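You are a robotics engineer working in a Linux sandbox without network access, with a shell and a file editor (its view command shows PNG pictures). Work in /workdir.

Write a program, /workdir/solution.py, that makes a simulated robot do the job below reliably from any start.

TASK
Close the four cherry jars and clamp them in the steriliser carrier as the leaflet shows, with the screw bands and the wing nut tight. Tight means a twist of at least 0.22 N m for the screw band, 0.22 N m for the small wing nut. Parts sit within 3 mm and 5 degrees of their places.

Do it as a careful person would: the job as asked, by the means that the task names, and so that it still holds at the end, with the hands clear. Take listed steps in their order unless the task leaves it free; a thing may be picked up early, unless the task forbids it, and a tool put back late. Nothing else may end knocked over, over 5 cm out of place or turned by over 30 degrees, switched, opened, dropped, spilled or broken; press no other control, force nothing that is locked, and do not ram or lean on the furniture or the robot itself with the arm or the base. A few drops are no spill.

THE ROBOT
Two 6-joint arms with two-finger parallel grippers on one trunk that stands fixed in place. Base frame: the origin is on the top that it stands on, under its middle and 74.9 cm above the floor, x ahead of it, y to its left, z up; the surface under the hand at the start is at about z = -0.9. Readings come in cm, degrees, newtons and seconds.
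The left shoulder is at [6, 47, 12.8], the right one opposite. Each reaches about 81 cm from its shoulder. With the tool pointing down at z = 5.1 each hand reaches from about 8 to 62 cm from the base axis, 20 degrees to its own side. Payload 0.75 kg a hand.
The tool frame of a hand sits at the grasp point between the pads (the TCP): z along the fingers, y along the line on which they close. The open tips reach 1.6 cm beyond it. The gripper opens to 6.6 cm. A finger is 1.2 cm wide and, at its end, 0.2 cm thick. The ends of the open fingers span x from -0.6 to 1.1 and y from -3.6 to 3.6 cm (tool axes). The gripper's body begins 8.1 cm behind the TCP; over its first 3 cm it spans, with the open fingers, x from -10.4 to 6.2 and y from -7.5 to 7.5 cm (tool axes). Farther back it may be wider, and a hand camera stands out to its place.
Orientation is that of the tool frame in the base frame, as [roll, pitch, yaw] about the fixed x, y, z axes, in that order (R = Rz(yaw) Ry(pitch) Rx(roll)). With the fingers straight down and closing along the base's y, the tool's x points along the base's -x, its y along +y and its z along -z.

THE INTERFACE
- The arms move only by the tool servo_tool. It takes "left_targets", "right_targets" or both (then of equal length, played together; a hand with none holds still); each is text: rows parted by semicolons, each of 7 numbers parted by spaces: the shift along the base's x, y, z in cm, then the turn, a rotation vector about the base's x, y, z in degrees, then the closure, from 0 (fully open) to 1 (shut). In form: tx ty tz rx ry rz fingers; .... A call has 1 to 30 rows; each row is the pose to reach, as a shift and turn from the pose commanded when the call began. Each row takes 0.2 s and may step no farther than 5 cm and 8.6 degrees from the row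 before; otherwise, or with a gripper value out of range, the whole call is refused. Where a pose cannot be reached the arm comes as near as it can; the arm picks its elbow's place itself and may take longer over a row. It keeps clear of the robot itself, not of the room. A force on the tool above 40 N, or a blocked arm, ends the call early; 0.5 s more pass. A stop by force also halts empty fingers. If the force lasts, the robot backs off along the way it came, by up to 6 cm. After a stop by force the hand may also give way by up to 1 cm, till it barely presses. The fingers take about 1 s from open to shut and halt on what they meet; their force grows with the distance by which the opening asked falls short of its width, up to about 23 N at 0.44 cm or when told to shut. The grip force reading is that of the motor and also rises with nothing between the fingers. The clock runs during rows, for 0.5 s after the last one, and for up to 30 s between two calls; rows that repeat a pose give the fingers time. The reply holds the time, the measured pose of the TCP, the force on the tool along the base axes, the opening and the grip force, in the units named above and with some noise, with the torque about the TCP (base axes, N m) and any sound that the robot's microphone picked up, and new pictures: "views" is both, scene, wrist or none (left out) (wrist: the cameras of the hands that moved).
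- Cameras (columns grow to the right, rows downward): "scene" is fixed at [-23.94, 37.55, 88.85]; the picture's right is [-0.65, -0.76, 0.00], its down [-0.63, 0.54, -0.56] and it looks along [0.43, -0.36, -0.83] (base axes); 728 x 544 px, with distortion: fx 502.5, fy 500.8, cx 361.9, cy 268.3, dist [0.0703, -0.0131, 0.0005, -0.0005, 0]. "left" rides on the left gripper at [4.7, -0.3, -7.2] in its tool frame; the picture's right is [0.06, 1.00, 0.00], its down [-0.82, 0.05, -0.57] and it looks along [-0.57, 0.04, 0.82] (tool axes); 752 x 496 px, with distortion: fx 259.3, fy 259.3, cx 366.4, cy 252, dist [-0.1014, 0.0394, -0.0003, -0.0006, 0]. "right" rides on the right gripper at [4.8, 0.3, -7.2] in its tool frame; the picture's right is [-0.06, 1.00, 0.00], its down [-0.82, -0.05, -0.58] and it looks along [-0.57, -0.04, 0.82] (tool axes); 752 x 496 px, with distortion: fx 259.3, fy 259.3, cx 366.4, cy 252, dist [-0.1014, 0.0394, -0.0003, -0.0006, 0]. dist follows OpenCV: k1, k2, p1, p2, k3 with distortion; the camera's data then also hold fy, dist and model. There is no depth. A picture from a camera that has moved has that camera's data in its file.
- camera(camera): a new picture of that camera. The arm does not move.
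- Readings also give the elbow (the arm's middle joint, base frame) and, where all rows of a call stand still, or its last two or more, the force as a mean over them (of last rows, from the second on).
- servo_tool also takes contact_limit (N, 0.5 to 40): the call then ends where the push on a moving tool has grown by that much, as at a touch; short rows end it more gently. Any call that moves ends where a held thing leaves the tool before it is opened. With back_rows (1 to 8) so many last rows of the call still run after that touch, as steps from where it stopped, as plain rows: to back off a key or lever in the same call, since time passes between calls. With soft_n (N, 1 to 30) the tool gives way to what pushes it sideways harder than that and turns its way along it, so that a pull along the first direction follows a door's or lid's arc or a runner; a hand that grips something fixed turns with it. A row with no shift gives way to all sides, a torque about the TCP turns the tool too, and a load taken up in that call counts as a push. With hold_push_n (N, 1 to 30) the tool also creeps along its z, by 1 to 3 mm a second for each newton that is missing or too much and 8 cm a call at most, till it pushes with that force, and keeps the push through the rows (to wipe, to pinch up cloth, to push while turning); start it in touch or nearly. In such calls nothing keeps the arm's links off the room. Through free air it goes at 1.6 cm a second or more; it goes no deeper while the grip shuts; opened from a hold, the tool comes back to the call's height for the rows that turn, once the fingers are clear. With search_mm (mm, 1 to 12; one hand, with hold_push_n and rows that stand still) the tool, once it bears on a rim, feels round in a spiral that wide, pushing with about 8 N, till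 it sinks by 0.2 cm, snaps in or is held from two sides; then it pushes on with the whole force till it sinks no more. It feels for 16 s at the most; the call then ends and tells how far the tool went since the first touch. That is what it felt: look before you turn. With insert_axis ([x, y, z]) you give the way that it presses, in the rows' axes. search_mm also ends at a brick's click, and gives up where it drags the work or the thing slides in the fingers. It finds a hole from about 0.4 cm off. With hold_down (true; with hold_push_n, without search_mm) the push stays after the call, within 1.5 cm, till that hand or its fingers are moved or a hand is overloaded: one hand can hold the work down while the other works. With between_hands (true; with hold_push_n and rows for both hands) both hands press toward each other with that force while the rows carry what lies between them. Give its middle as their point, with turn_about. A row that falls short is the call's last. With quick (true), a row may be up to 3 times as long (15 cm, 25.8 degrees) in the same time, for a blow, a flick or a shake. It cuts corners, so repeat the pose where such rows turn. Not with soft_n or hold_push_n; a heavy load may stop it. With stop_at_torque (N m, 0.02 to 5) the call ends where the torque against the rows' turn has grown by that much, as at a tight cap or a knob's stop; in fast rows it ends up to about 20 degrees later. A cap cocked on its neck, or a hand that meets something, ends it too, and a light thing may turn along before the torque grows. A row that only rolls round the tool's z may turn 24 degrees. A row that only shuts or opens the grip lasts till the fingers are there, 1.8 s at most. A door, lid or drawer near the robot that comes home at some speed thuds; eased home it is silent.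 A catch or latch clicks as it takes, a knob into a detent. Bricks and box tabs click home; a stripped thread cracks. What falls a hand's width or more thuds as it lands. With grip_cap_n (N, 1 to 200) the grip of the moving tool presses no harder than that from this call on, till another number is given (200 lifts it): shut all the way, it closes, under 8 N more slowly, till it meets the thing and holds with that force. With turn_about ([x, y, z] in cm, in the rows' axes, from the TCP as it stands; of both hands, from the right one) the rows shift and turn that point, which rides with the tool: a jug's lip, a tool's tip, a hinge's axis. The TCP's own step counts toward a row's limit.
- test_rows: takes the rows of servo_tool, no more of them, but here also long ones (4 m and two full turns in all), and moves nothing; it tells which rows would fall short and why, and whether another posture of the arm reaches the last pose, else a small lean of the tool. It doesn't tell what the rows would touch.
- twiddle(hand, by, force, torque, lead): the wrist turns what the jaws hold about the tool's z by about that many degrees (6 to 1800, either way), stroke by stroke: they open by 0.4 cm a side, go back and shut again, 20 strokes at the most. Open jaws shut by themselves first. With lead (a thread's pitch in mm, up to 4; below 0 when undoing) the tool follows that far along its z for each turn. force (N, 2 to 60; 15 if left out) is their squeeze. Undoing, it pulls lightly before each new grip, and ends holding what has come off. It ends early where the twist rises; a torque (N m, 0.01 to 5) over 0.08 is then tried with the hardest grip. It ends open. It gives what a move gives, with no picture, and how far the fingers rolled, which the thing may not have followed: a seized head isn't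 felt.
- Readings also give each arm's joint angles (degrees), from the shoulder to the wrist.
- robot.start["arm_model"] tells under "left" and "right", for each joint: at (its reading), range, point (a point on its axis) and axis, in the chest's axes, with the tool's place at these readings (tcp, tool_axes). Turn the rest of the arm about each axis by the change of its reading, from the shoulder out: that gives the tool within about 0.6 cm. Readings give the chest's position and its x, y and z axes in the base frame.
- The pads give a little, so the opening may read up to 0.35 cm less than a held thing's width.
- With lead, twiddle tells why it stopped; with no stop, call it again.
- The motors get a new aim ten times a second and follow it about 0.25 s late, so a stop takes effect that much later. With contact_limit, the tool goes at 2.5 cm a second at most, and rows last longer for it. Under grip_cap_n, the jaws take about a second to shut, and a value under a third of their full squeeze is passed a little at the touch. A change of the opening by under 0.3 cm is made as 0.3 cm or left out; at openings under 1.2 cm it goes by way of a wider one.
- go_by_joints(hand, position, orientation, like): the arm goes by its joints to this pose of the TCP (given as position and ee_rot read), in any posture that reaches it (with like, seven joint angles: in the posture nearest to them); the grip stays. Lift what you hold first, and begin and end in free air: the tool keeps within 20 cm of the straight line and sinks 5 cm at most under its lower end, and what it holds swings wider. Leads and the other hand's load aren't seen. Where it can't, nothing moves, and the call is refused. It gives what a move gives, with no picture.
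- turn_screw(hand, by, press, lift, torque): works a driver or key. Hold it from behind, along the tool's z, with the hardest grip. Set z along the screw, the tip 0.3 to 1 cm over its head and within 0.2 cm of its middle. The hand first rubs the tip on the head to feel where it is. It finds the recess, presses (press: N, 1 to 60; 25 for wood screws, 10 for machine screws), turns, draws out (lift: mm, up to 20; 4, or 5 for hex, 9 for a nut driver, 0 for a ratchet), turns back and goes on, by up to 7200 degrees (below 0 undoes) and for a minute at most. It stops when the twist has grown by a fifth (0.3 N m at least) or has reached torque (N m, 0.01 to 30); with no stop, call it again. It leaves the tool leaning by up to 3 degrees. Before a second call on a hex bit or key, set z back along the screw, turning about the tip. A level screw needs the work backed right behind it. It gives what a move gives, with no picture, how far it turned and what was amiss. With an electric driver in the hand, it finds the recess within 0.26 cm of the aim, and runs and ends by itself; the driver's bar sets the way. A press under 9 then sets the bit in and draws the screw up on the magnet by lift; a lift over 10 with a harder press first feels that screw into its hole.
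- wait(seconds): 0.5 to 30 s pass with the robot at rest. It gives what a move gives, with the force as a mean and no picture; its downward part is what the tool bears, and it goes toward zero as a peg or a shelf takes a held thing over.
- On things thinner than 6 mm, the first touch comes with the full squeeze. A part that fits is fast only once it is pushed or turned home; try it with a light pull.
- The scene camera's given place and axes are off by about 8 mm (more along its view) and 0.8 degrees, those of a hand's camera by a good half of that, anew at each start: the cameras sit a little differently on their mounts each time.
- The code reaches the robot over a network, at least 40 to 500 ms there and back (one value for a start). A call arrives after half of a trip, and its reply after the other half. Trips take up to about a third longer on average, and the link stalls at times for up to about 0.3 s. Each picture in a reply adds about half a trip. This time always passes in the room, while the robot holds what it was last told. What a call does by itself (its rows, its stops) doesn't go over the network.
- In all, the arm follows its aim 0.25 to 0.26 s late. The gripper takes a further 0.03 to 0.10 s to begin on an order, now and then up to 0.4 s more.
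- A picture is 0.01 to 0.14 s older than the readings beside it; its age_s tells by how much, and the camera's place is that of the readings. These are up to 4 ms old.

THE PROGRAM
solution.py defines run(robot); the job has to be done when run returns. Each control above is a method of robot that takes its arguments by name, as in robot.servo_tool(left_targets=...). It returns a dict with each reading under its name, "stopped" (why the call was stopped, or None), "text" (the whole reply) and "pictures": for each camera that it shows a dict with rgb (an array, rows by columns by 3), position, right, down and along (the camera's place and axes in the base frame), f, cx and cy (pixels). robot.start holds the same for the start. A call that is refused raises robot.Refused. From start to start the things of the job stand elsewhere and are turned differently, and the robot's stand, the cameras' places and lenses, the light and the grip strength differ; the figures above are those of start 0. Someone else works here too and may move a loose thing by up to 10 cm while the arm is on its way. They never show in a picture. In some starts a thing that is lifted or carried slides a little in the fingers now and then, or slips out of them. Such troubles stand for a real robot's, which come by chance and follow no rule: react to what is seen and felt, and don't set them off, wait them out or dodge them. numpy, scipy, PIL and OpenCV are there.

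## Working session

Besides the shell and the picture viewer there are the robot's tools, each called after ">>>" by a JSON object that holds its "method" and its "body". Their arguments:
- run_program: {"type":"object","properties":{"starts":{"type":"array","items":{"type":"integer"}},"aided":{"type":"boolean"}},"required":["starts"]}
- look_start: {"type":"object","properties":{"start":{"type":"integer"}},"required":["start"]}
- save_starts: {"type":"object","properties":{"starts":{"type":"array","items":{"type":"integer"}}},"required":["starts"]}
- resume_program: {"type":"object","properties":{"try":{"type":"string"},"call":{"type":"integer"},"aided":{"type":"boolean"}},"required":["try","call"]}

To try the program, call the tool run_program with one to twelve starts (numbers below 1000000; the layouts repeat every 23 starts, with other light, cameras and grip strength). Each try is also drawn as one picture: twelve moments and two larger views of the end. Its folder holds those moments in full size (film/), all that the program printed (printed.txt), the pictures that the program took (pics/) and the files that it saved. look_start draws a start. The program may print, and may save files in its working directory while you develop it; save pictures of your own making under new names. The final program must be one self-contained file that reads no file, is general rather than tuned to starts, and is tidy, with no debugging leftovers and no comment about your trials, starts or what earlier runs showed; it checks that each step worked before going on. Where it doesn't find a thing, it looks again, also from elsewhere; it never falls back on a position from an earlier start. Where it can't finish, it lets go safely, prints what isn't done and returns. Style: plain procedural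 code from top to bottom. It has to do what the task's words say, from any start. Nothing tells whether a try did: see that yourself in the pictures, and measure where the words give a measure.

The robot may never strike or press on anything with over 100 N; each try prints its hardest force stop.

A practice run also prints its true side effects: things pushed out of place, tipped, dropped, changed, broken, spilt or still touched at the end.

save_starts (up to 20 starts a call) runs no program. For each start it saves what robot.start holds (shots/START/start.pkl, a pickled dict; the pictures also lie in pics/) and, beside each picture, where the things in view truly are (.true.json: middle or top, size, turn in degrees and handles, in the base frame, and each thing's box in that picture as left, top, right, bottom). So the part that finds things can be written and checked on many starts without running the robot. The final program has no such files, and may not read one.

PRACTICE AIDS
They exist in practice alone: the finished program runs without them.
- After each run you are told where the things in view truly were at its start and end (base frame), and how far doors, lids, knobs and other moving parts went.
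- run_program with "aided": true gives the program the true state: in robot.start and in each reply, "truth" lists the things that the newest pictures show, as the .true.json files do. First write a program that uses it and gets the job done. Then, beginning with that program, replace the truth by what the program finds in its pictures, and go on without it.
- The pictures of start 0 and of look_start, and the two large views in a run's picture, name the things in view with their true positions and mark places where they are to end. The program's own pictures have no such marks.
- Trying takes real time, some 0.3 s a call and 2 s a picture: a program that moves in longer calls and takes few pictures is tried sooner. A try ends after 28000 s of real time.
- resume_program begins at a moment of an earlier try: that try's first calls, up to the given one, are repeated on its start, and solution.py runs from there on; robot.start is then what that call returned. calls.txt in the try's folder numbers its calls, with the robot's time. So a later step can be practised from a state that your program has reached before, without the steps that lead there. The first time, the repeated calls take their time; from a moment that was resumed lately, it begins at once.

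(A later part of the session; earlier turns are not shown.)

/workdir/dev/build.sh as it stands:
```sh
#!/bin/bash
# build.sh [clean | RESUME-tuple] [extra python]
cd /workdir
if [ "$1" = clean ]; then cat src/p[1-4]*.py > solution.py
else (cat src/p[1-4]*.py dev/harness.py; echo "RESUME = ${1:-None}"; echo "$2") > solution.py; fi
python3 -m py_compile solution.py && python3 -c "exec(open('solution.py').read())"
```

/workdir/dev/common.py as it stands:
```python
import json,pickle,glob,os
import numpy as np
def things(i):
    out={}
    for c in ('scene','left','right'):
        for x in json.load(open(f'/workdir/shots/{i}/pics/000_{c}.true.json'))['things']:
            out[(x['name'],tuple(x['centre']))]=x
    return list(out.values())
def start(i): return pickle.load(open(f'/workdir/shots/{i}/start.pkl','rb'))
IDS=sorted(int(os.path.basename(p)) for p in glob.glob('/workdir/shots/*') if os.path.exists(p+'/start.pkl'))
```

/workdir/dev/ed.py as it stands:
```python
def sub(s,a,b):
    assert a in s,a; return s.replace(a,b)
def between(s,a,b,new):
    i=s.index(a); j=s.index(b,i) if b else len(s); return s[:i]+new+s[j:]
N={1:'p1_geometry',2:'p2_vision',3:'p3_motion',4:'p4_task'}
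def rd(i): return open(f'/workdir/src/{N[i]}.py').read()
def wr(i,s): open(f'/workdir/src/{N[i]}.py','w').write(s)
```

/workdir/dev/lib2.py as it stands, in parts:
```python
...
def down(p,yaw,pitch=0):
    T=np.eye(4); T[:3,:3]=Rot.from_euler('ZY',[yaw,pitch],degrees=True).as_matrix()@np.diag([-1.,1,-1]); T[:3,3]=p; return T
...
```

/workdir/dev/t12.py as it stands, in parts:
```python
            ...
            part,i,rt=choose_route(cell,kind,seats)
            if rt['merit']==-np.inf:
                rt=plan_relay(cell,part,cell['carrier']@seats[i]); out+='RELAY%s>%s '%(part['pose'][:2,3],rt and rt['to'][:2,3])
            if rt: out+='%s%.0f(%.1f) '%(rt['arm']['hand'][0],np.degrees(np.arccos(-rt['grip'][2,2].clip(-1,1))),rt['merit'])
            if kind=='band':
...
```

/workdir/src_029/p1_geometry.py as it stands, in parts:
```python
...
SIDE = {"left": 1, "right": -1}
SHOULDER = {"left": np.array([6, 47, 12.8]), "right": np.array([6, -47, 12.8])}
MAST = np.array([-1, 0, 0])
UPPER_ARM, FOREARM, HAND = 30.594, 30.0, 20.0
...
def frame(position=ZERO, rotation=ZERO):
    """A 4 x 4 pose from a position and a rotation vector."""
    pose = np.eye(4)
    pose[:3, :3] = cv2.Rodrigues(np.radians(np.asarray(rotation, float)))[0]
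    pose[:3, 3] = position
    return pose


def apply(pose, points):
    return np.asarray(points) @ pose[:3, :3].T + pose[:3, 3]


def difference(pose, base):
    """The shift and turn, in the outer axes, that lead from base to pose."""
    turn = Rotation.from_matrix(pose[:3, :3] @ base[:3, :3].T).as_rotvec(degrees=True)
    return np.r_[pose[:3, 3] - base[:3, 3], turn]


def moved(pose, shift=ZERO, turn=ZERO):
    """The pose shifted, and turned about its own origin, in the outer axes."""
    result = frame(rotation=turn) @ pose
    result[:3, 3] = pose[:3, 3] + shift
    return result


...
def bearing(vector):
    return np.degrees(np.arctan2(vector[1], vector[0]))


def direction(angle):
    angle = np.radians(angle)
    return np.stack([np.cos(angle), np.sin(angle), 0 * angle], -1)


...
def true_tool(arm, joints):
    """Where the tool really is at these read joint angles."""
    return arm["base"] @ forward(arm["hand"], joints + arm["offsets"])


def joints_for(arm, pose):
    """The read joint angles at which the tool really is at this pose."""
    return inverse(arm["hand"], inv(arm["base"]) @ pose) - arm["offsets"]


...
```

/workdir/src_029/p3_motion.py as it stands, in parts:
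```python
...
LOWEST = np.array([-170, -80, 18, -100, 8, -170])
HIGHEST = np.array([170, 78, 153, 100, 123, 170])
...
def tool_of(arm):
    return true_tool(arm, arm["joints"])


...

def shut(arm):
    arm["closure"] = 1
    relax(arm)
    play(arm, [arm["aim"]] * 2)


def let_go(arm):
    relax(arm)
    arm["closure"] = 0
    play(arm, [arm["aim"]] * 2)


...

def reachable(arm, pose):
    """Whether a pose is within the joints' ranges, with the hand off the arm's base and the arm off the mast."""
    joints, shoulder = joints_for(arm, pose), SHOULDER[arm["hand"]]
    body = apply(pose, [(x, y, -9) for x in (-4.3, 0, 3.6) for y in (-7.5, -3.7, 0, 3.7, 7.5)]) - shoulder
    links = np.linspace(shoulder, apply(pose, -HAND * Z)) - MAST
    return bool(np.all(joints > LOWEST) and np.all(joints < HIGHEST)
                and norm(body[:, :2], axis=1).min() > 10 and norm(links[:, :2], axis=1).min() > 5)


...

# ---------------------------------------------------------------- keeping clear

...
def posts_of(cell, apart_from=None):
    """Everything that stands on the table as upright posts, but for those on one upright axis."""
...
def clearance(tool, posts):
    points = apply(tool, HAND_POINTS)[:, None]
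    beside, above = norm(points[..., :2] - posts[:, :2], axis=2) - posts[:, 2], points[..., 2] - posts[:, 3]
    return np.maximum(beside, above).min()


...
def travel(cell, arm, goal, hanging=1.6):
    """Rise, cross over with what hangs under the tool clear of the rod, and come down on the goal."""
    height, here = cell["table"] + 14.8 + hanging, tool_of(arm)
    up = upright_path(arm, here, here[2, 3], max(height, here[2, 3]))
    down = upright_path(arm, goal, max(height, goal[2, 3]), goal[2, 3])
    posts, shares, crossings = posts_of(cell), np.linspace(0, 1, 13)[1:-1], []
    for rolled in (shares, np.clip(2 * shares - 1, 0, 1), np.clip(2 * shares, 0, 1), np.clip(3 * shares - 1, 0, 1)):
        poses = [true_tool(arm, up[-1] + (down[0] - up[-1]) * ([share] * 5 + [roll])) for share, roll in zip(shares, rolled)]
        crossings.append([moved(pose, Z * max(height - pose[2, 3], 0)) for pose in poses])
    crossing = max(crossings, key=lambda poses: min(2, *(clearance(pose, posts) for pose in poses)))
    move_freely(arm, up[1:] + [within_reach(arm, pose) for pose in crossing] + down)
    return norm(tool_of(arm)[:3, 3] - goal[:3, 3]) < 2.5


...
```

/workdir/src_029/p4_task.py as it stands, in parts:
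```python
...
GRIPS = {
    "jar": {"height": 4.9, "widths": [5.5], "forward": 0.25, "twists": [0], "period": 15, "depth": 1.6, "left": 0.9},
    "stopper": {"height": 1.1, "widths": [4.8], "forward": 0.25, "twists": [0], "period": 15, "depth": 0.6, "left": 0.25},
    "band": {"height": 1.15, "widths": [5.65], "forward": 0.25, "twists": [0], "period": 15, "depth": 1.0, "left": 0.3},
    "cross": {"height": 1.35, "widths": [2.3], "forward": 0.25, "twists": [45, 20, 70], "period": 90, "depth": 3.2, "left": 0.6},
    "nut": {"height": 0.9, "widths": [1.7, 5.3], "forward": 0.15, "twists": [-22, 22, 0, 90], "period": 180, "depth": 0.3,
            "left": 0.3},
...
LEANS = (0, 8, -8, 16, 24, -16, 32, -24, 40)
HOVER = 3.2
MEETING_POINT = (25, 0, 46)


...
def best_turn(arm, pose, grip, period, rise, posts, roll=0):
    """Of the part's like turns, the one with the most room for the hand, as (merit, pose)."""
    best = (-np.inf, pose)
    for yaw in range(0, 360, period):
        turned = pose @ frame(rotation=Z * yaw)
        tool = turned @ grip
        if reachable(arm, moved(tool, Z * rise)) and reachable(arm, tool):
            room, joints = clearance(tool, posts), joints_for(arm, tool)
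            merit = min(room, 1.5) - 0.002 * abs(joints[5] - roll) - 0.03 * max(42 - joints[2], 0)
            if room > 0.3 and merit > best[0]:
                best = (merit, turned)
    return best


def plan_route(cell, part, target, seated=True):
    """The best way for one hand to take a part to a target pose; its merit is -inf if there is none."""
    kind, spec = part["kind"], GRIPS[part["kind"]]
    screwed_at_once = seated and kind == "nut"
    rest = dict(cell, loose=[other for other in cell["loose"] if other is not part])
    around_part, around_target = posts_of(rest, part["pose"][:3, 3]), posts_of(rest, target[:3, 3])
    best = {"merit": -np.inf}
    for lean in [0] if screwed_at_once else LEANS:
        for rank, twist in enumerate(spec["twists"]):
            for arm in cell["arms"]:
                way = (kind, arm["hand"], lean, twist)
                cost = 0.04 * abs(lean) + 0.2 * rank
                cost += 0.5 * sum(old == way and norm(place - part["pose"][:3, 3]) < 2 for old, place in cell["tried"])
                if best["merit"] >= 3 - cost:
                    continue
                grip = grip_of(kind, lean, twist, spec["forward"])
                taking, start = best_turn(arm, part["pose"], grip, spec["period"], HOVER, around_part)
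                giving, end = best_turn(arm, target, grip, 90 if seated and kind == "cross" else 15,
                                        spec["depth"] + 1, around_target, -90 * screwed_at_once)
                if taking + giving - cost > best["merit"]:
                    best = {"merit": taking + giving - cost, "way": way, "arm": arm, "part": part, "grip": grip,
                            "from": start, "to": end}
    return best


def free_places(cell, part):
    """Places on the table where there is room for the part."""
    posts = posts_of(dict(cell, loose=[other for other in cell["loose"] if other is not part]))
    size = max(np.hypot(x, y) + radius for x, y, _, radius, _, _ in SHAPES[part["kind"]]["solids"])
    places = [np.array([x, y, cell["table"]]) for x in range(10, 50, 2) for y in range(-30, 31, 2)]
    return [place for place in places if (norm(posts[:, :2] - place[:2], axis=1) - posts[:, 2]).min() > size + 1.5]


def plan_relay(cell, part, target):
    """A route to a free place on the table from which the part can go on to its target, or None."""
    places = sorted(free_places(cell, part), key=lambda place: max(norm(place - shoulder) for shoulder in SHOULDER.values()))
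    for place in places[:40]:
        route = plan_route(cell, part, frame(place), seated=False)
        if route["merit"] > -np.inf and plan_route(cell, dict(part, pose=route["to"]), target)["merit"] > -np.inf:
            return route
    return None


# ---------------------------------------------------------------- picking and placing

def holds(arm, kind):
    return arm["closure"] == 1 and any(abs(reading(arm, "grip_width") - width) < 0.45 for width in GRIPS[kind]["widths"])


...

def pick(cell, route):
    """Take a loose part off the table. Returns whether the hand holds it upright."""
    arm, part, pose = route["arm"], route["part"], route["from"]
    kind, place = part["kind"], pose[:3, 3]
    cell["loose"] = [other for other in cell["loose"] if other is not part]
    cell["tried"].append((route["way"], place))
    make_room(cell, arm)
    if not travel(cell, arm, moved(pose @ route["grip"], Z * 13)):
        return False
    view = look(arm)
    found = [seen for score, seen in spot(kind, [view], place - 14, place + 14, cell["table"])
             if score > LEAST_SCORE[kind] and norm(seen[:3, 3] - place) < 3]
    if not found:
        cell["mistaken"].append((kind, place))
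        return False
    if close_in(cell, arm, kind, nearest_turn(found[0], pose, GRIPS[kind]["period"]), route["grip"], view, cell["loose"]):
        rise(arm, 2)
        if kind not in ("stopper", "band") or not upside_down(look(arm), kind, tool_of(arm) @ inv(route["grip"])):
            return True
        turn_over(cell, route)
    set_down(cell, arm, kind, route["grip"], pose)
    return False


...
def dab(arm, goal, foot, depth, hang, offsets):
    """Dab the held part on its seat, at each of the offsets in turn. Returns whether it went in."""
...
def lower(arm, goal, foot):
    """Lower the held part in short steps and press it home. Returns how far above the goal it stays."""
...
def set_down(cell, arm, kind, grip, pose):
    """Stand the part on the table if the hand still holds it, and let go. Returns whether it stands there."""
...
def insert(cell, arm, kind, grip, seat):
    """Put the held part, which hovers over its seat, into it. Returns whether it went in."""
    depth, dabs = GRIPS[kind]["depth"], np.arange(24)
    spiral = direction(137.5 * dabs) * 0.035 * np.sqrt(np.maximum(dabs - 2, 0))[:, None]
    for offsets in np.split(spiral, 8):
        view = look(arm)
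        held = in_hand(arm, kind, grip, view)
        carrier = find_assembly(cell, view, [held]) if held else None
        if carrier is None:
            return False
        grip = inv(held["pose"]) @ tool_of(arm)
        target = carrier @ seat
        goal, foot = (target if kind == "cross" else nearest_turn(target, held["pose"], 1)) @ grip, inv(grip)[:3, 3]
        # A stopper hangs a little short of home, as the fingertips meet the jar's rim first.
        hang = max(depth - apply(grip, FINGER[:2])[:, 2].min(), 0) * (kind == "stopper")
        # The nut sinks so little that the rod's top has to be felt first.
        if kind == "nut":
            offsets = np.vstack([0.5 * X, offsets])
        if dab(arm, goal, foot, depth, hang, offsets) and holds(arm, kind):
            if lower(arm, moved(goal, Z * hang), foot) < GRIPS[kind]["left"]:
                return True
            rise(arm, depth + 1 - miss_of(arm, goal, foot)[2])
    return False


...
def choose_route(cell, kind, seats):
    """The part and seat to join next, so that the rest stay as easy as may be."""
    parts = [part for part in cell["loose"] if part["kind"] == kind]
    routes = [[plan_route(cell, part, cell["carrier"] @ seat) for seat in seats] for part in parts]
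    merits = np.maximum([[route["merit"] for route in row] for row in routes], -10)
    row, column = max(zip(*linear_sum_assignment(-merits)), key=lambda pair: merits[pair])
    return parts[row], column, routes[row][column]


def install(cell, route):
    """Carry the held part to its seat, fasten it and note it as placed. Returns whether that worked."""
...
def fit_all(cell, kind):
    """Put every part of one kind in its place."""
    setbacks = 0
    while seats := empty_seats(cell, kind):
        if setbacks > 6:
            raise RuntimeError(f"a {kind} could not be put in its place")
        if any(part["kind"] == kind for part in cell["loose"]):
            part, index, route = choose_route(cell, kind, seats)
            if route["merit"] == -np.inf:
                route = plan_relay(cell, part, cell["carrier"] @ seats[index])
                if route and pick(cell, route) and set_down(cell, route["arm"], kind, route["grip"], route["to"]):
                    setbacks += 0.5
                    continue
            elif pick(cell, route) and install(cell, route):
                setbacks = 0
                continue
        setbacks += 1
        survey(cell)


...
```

View /workdir/v/a.png

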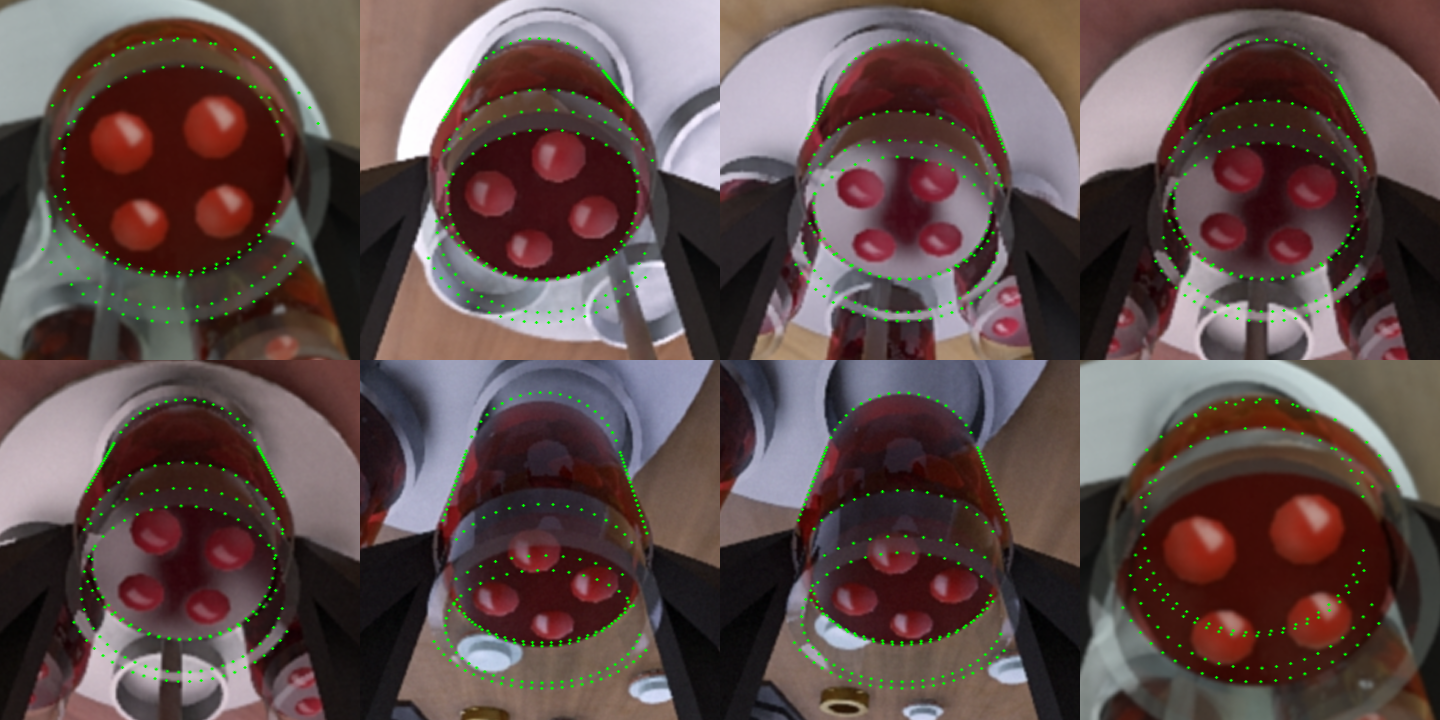

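```bash
cd /workdir/dev && python3 - <<'E'
exec(open('ed.py').read())
s=rd(3)
s=between(s,'def reachable(','# ---------------------------------------------------------------- keeping clear','''def elbow_sticks_out(arm, joints):
    """Whether the elbow stands so far out beside the robot that it could meet a wall."""
    swing, shoulder = np.radians(joints[:2])
    return SIDE[arm["hand"]] * UPPER_ARM * np.sin(shoulder) * np.sin(swing) > 8.3


def reachable(arm, pose):
    """Whether a pose is within the joints' ranges, with the hand off the arm's base and the arm off the mast."""
    joints, shoulder = joints_for(arm, pose), SHOULDER[arm["hand"]]
    body = apply(pose, [(x, y, -9) for x in (-4.3, 0, 3.6) for y in (-7.5, -3.7, 0, 3.7, 7.5)]) - shoulder
    links = np.linspace(shoulder, apply(pose, -HAND * Z)) - MAST
    return bool(np.all(joints > LOWEST) and np.all(joints < HIGHEST) and not elbow_sticks_out(arm, joints)
                and norm(body[:, :2], axis=1).min() > 11 and norm(links[:, :2], axis=1).min() > 5)


def within_reach(arm, pose):
    """The joints for a pose, with the hand leant or shifted outward as far as the arm's reach and elbow demand."""
    outward = direction(bearing(pose[:3, 3] - SHOULDER[arm["hand"]]))
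    for _ in range(60):
        joints = joints_for(arm, pose)
        stretched, cramped = joints[2] < LOWEST[2], joints[1] < 0 and elbow_sticks_out(arm, joints)
        if not (stretched or cramped):
            break
        pose = moved(pose, 0.25 * outward * cramped, np.cross(outward, Z) * stretched)
    return np.clip(joints, LOWEST, HIGHEST)


''')
s=sub(s,"    return norm(tool_of(arm)[:3, 3] - goal[:3, 3]) < 2.5","    return norm(difference(tool_of(arm), true_tool(arm, down[-1]))[:3]) < 2.5")
wr(3,s)
s=rd(4)
s=sub(s,'"depth": 1.6, "left": 0.9}','"depth": 1.6, "left": 0.35}')
s=sub(s,'"nut": {"height": 0.9, "widths": [1.7, 5.3],','"nut": {"height": 1.15, "widths": [1.6, 5.3],')
s=sub(s,'''            merit = min(room, 1.5) - 0.002 * abs(joints[5] - roll) - 0.03 * max(42 - joints[2], 0)
''','''            merit = min(room, 1.5) - 0.002 * abs(joints[5] - roll) - 0.003 * max(42 - joints[2], 0) ** 2
''')
s=between(s,'def plan_relay(','# ---------------------------------------------------------------- picking','''def plan_relay(cell, part, target, merit):
    """A route to a free place from which the part can go on to its target with over that merit, or None."""
    places = sorted(free_places(cell, part), key=lambda place: max(norm(place - shoulder) for shoulder in SHOULDER.values()))
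    for place in places[:40]:
        route = plan_route(cell, part, frame(place), seated=False)
        if route["merit"] > -np.inf and plan_route(cell, part, target, pose=route["to"])["merit"] > merit:
            return route
    return None


''')
s=sub(s,'''def plan_route(cell, part, target, seated=True):
    """The best way for one hand to take a part to a target pose; its merit is -inf if there is none."""''','''def plan_route(cell, part, pose, target, seated=True):
    """The best way for one hand to take a part from a pose to a target; its merit is -inf if there is none."""''')
s=sub(s,'posts_of(rest, part["pose"][:3, 3]), posts_of','posts_of(rest, pose[:3, 3]), posts_of')
s=sub(s,'norm(place - part["pose"][:3, 3]) < 2 for old','norm(place - pose[:3, 3]) < 2 for old')
s=sub(s,'best_turn(arm, part["pose"], grip, spec["period"]','best_turn(arm, pose, grip, spec["period"]')
s=sub(s,'plan_route(cell, part, frame(place), seated=False)','plan_route(cell, part, part["pose"], frame(place), seated=False)')
s=sub(s,'plan_route(cell, part, target, pose=route["to"])','plan_route(cell, part, route["to"], target)')
s=sub(s,'plan_route(cell, part, cell["carrier"] @ seat)','plan_route(cell, part, part["pose"], cell["carrier"] @ seat)')
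s=sub(s,'''def pick(cell, route):''','''def lookout_over(cell, arm, tool):
    """A pose well above a grip, and back along the fingers where there is room, so that the part shows."""
    poses = [moved(tool, 13 * tool[:3, 2] / tool[2, 2] * (share, share, 1)) for share in (1, 0.5, 0)]
    return next((pose for pose in poses if reachable(arm, pose) and clearance(pose, posts_of(cell)) > 0.8), poses[-1])


def pick(cell, route):''')
s=sub(s,'travel(cell, arm, moved(pose @ route["grip"], Z * 13))','travel(cell, arm, lookout_over(cell, arm, pose @ route["grip"]))')
s=sub(s,'''            if lower(arm, moved(goal, Z * hang), foot) < GRIPS[kind]["left"]:
                return True
''','''            gap = lower(arm, moved(goal, Z * hang), foot)
            # The cross may catch on the step below the rod's thread.
            if kind == "cross" and 1 < gap < 2 and dab(arm, goal, foot, gap, 0, spiral[:12]):
                gap = lower(arm, goal, foot)
            if gap < GRIPS[kind]["left"]:
                return True
''')
s=sub(s,'''            if route["merit"] == -np.inf:
                route = plan_relay(cell, part, cell["carrier"] @ seats[index])
                if route and pick(cell, route) and set_down(cell, route["arm"], kind, route["grip"], route["to"]):
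                    setbacks += 0.5
                    continue
            elif pick(cell, route) and install(cell, route):
''','''            if route["merit"] < AWKWARD and (relay := plan_relay(cell, part, cell["carrier"] @ seats[index], route["merit"] + 0.7)):
                if pick(cell, relay) and set_down(cell, relay["arm"], kind, relay["grip"], relay["to"]):
                    setbacks += 0.5
                    continue
            elif route["merit"] > -np.inf and pick(cell, route) and install(cell, route):
''')
s=sub(s,"HOVER = 3.2\n","HOVER = 3.2\nAWKWARD = 1.6\n")
wr(4,s)
t=open('t12.py').read()
t=sub(t,"""            if rt['merit']==-np.inf:
                rt=plan_relay(cell,part,cell['carrier']@seats[i]); out+='RELAY%s>%s '%(part['pose'][:2,3],rt and rt['to'][:2,3])
            if rt:""","""            if rt['merit']<AWKWARD:
                rl=plan_relay(cell,part,cell['carrier']@seats[i],rt['merit']+.7); out+='RELAY(%.1f)%s>%s '%(rt['merit'],part['pose'][:2,3],rl and rl['to'][:2,3]); rt=rl or rt
            if 'arm' in rt and rt['merit']<2.4:""")
open('t12.py','w').write(t)
E
export OMP_NUM_THREADS=1; python3 t12.py 0 1 2 3 4 6 7 8 9 10 11 > a.txt & python3 t12.py 12 13 14 15 16 17 18 19 20 21 22 > b.txt; wait; cat a.txt b.txt | sed 's/  */ /g'
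```

```text
0 | | | r16(2.0) | l0(2.2) | 24s
1 | l8(2.4) | r16(2.2) | l16(2.3) r16(1.8) | l0(2.3) | 31s
2 | l16(2.3) l16(1.9) | r16(2.2) RELAY(1.6)[59.3 7.7]>[14. 0.] l32(1.4) | r16(2.1) RELAY(1.5)[ 43.5 -25.4]>[12. 0.] r8(2.2) | l0(2.2) | 48s
3 | r8(2.4) | r16(2.3) | r16(2.1) | l0(2.1) | 12s
4 | l16(2.1) | l16(2.3) r16(2.0) | l16(2.3) r8(2.0) l24(2.0) | l0(2.2) | 46s
6 | l16(2.1) | r24(1.7) RELAY(1.3)[ 2.1 -14.2]>[12. 0.] r8(2.1) | l24(2.0) | l0(2.2) | l0(2.1) 48s
7 | l16(2.2) | r24(1.9) r24(1.7) | r16(2.0) l24(1.8) RELAY(1.2)[ 46.6 -14.1]>[12. 0.] | l0(2.2) | 19s
8 | r24(1.9) | | | l0(2.2) | 32s
9 | | l8(2.0) RELAY(1.3)[52.7 -1.8]>[12. 0.] r24(1.7) | r8(2.2) l24(2.0) l16(1.8) | l0(2.2) | 43s
10 | l8(2.4) l16(2.1) | r16(2.3) r16(1.8) | r16(2.2) r16(1.7) | l0(2.2) | 33s
11 | | | | l0(2.2) | RELAY(-inf)[17.5 39. ]>[14. 0.] l16(0.8) 35s
12 | l0(2.3) | l16(2.2) l16(2.0) | r8(2.3) l24(1.8) | l0(2.2) | 35s
13 | r24(1.8) | r16(2.2) | r16(2.2) | l0(2.2) | 30s
14 | l16(2.3) | r16(2.3) RELAY(1.2)[51.8 -6.1]>[12. 0.] r16(1.9) | r16(2.0) RELAY(1.2)[33.1 -5.1]>[12. 0.] r8(2.3) | l0(2.2) | 40s
15 | l8(2.4) RELAY(1.5)[49.4 2.2]>[12. 0.] l16(2.0) | | | l0(2.1) | 24s
16 | r24(1.7) | | | l0(2.0) | l0(2.3) 29s
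17 | l0(2.2) | | r8(2.3) | l16(1.8) | 25s
18 | | l16(2.2) | r16(2.1) l24(1.9) | l0(2.2) | l0(2.3) 42s
19 | l8(2.3) | l8(2.4) | r16(2.2) | l0(2.0) | l0(2.2) 32s
20 | l0(2.3) | r16(1.8) | RELAY(1.4)[ 38.2 -25.7]>[18. -2.] | l0(1.9) | l0(2.1) 16s
22 | | l16(2.3) r16(2.2) | r16(2.2) l24(1.8) | l0(2.2) | 38s
```

```bash
cd /workdir/dev && python3 - <<'E'
exec(open('ed.py').read())
s=rd(4)
s=sub(s,"AWKWARD = 1.6\n","AWKWARD = 1.0\n")
s=sub(s,'''        shut(arm)
        start, gap = arm["joints"][5], seat[2, 3] - thread["home"]
''','''        shut(arm)
        if not holds(arm, kind):
            let_go(arm)
            continue
        start, gap = arm["joints"][5], seat[2, 3] - thread["home"]
''')
wr(4,s)
E
cd /workdir; for d in runs/029_*; do grep "screw_home>shut" $d/trace.txt | awk 'NR%2==0' | sed 's/.* w //' | awk '{print $1}'; done | sort -n | awk '{printf "%.1f\n",$1}' | uniq -c | tr '\n' ' '; dev/build.sh None && cd dev && OMP_NUM_THREADS=1 timeout 550 python3 smoke.py 11 2>&1 | tail -5 | cut -c1-200
```

```text
    129 1.6       1 2.2       1 2.3      77 5.6     206 5.7 Not done, as a nut could not be put in its place. Still to be fitted: 1 x nut
675 calls 914.8000000000139
```

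```bash
cd /workdir/dev && cat smoke.py | cut -c1-260
```

```text
"""runs solution.py against an ideal arm with stubbed vision, to catch plain errors"""
import os,sys; os.chdir('/tmp'); sys.path.insert(0,'/workdir/dev')
from common import things,start
KIND={'small cherry jar':'jar','glass stopper':'stopper','hold-down cross':'cross','screw band':'band','small wing nut':'nut','steriliser carrier':'carrier','leaflet':'leaflet'}
src=open('/workdir/solution.py').read(); main,_,har=src.partition('# ================= development harness'); exec(main)
st=int(sys.argv[1]); th=things(st); z0=th[0]['foot_top_z'][0]; S={'kind':'jar'}; rng=np.random.default_rng(st); PF=float(sys.argv[2]) if len(sys.argv)>2 else 0
P=[(KIND[t['name']],frame([*t['centre'][:2],z0],Z*t['yaw'])) for t in th]; P=[(k,p@frame(rotation=Z*90)@frame(-9.65*X) if k=='leaflet' else p) for k,p in P]
def fit(view,parts,*a,**k): return parts[0]['pose'],float(rng.random()>PF),np.eye(6)
def spot(kind,*a,**k): return [(.9,p) for k,p in P if k==kind]
def calibrate(arms,views,carrier): return carrier
def upside_down(*a): return False
THREADS['band']['home']=7.5; THREADS['nut']['home']=12.1
THREADS['band']['push']=THREADS['nut']['push']=(0,0)
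_fa=fit_all
_pk=pick
def pick(cell,route): S['kind']=route['part']['kind']; return _pk(cell,route)
class R:
    Refused=ValueError
    def __init__(s): s.start=start(st); s.r=dict(s.start); s.T={h:read_tool(s.start,h) for h in SIDE}; s.n=0
    def test_rows(s,**k): return {}
    def servo_tool(s,**k):
        s.n+=1
        for h in SIDE:
            if h+'_targets' in k:
                rows=np.array([r.split() for r in k[h+'_targets'].split(';')],float); Ts=[s.T[h]]+[moved(s.T[h],r[:3],r[3:6]) for r in rows]
                for a,b in zip(Ts,Ts[1:]):
                    d=difference(a,b); assert norm(d[:3])<5 and norm(d[3:])<8.6,d
                s.T[h]=Ts[-1]; q=inverse(h,Ts[-1])+SAG; T=forward(h,np.clip(inverse(h,read_tool(s.r,h)),q-.6*SLACK,q+.6*SLACK)); c=rows[-1,6]
                s.r=dict(s.r,**{h+'_position':T[:3,3],h+'_ee_rot':Rotation.from_matrix(T[:3,:3]).as_euler('xyz',degrees=True),h+'_grip_width':max(6.6*(1-c),GRIPS[S['kind']]['widths'][0]),h+'_wrist_torque':[0,0,(.5 if rng.random()<.8 else 0)*c]},stopped=None,cl
        return s.r
if har: exec('#'+har)
r=R(); run(r); print(r.n,'calls',r.r['clock'])
```

```bash
cd /workdir/dev && grep -n "ROUTE nut\|PICK\|LOWER" /tmp/trace.txt | tail -12 | cut -c1-150; awk '/ROUTE nut/{f=1} f' /tmp/trace.txt | head -24 | sed 's/  */ /g' | cut -c1-150
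```

```text
825:567 t748 PICK True
835:573 t761 LOWER -1.34
838:575 t763 ROUTE nut [14.  0.] merit 1.26 cpu 0.3 right to [27.8  2.7] lean 0 [0.19 0.25 0.17 0.09 0.06 0.21]
843:579 t775 PICK False
869:603 t806 ROUTE nut [17.5 39. ] merit -inf cpu 0.3
885:615 t820 PICK True
896:622 t833 LOWER -1.32
899:624 t835 ROUTE nut [14.  0.] merit 1.05 cpu 0.3 right to [27.8  2.7] lean 0 [0.19 0.25 0.17 0.09 0.06 0.21]
903:627 t846 PICK False
929:651 t877 ROUTE nut [17.5 39. ] merit -inf cpu 0.2
944:662 t890 PICK True
954:668 t903 LOWER -1.34
463 t591 ROUTE nut [17.5 39. ] merit -inf cpu 0.2
464 t594 . l pick>pick>travel 10 [20.98 36.35 14.64] tl [-14. 9.] q5 -0.3 F [0.0, 0.1, -0.6] Tz 0.0 w 6.6 0.0 
465 t595 . l pick>pick>look 1 [20.98 36.35 14.64] tl [-14. 9.] q5 -0.3 F [0.0, 0.1, -0.6] Tz 0.0 w 6.6 0.0 
465 t595 fit pick>pick>close_in nut [17.5 39. -0.3] yaw -56 d [0. 0. 0. 0. 0. 0.] share 1.00 
466 t597 . l pick>pick>close_in 6 [18.1 38.46 5.23] tl [-12.8 8.5] q5 -0.7 F [0.0, 0.1, -0.6] Tz 0.0 w 6.6 0.0 
467 t597 . l pick>close_in>look 1 [18.1 38.46 5.23] tl [-12.8 8.5] q5 -0.7 F [0.0, 0.1, -0.6] Tz 0.0 w 6.6 0.0 
467 t597 fit pick>pick>close_in nut [17.5 39. -0.3] yaw -56 d [0. 0. 0. 0. 0. 0.] share 1.00 
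468 t598 . l pick>close_in>settle 2 [17.77 38.78 5.19] tl [-13.3 9. ] q5 -0.7 F [0.0, 0.1, -0.6] Tz 0.0 w 6.6 0.0 
469 t600 . l pick>close_in>settle 4 [18.03 38.65 2.01] tl [-13. 8.7] q5 -0.7 F [0.0, 0.1, -0.6] Tz 0.0 w 6.6 0.0 
470 t601 . l pick>close_in>settle 2 [17.82 38.79 2.08] tl [-13.5 9.1] q5 -0.7 F [0.0, 0.1, -0.6] Tz 0.0 w 6.6 0.0 
471 t602 . l pick>close_in>look 1 [17.82 38.79 2.08] tl [-13.5 9.1] q5 -0.7 F [0.0, 0.1, -0.6] Tz 0.0 w 6.6 0.0 
471 t602 fit pick>pick>close_in nut [17.5 39. -0.3] yaw -56 d [0. 0. 0. 0. 0. 0.] share 1.00 
472 t602 . l pick>close_in>shut 1 [17.82 38.79 2.08] tl [-13.5 9.1] q5 -0.7 F [0.0, 0.1, -0.6] Tz 0.5 w 1.6 0.0 
473 t603 . l pick>close_in>shut 2 [17.82 38.79 2.08] tl [-13.5 9.1] q5 -0.7 F [0.0, 0.1, -0.6] Tz 0.5 w 1.6 0.0 
474 t605 . l pick>pick>rise 3 [17.81 38.8 4.12] tl [-13.5 9.1] q5 -0.7 F [0.0, 0.1, -0.6] Tz 0.5 w 1.6 0.0 
474 t605 PICK True
475 t611 . l set_down>travel 30 [14.19 1.17 13.85] tl [ 5.1 -16.4] q5 165.5 F [0.0, 0.1, -0.6] Tz 0.5 w 1.6 0.0 
476 t613 . l set_down>travel 4 [14.35 0.57 5.01] tl [ 5.4 -16.9] q5 164.2 F [0.0, 0.1, -0.6] Tz 0.5 w 1.6 0.0 
477 t613 . l set_down>look 1 [14.35 0.57 5.01] tl [ 5.4 -16.9] q5 164.2 F [0.0, 0.1, -0.6] Tz 0.5 w 1.6 0.0 
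477 t613 fit set_down>in_hand nut [14.49 0.1 2.65] yaw 90 d [0. 0. 0. 0. 0. 0.] share 1.00 
477 t613 fit set_down>in_hand nut [14.49 0.1 2.25] yaw 90 d [0. 0. 0. 0. 0. 0.] share 1.00 
477 t613 fit set_down>in_hand nut [14.49 0.1 1.85] yaw 90 d [0. 0. 0. 0. 0. 0.] share 1.00 
478 t615 . l set_down>settle 3 [13.87 0.34 2.67] tl [ 6. -14.7] q5 161.8 F [0.0, 0.1, -0.6] Tz 0.5 w 1.6 0.0 
479 t616 . l set_down>lower 5 [13.87 0.4 1.86] tl [ 6. -14.6] q5 161.6 F [0.0, 0.1, -0.6] Tz 0.0 w 1.6 0.0 
```

```bash
cd /workdir/dev && python3 - <<'E'
exec(open('ed.py').read())
s=rd(4)
s=between(s,'def plan_relay(','# ---------------------------------------------------------------- picking','''def plan_relay(cell, part, target, merit):
    """A route to the free place from which the part goes on best, and with over that merit, or None."""
    places = sorted(free_places(cell, part), key=lambda place: max(norm(place - shoulder) for shoulder in SHOULDER.values()))
    best = None
    for place in places[:60]:
        route = plan_route(cell, part, part["pose"], frame(place), seated=False)
        if route["merit"] > -np.inf and (onward := plan_route(cell, part, route["to"], target)["merit"]) > merit:
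            best, merit = route, onward
        if merit > 2:
            break
    return best


''')
wr(4,s)
E
OMP_NUM_THREADS=1 python3 t12.py 11; cd ..; dev/build.sh None
```

```text
11  |  |  |  | l0(2.2)  | RELAY(-inf)[17.5 39. ]>[12. -6.] l16(1.2)  76s
```

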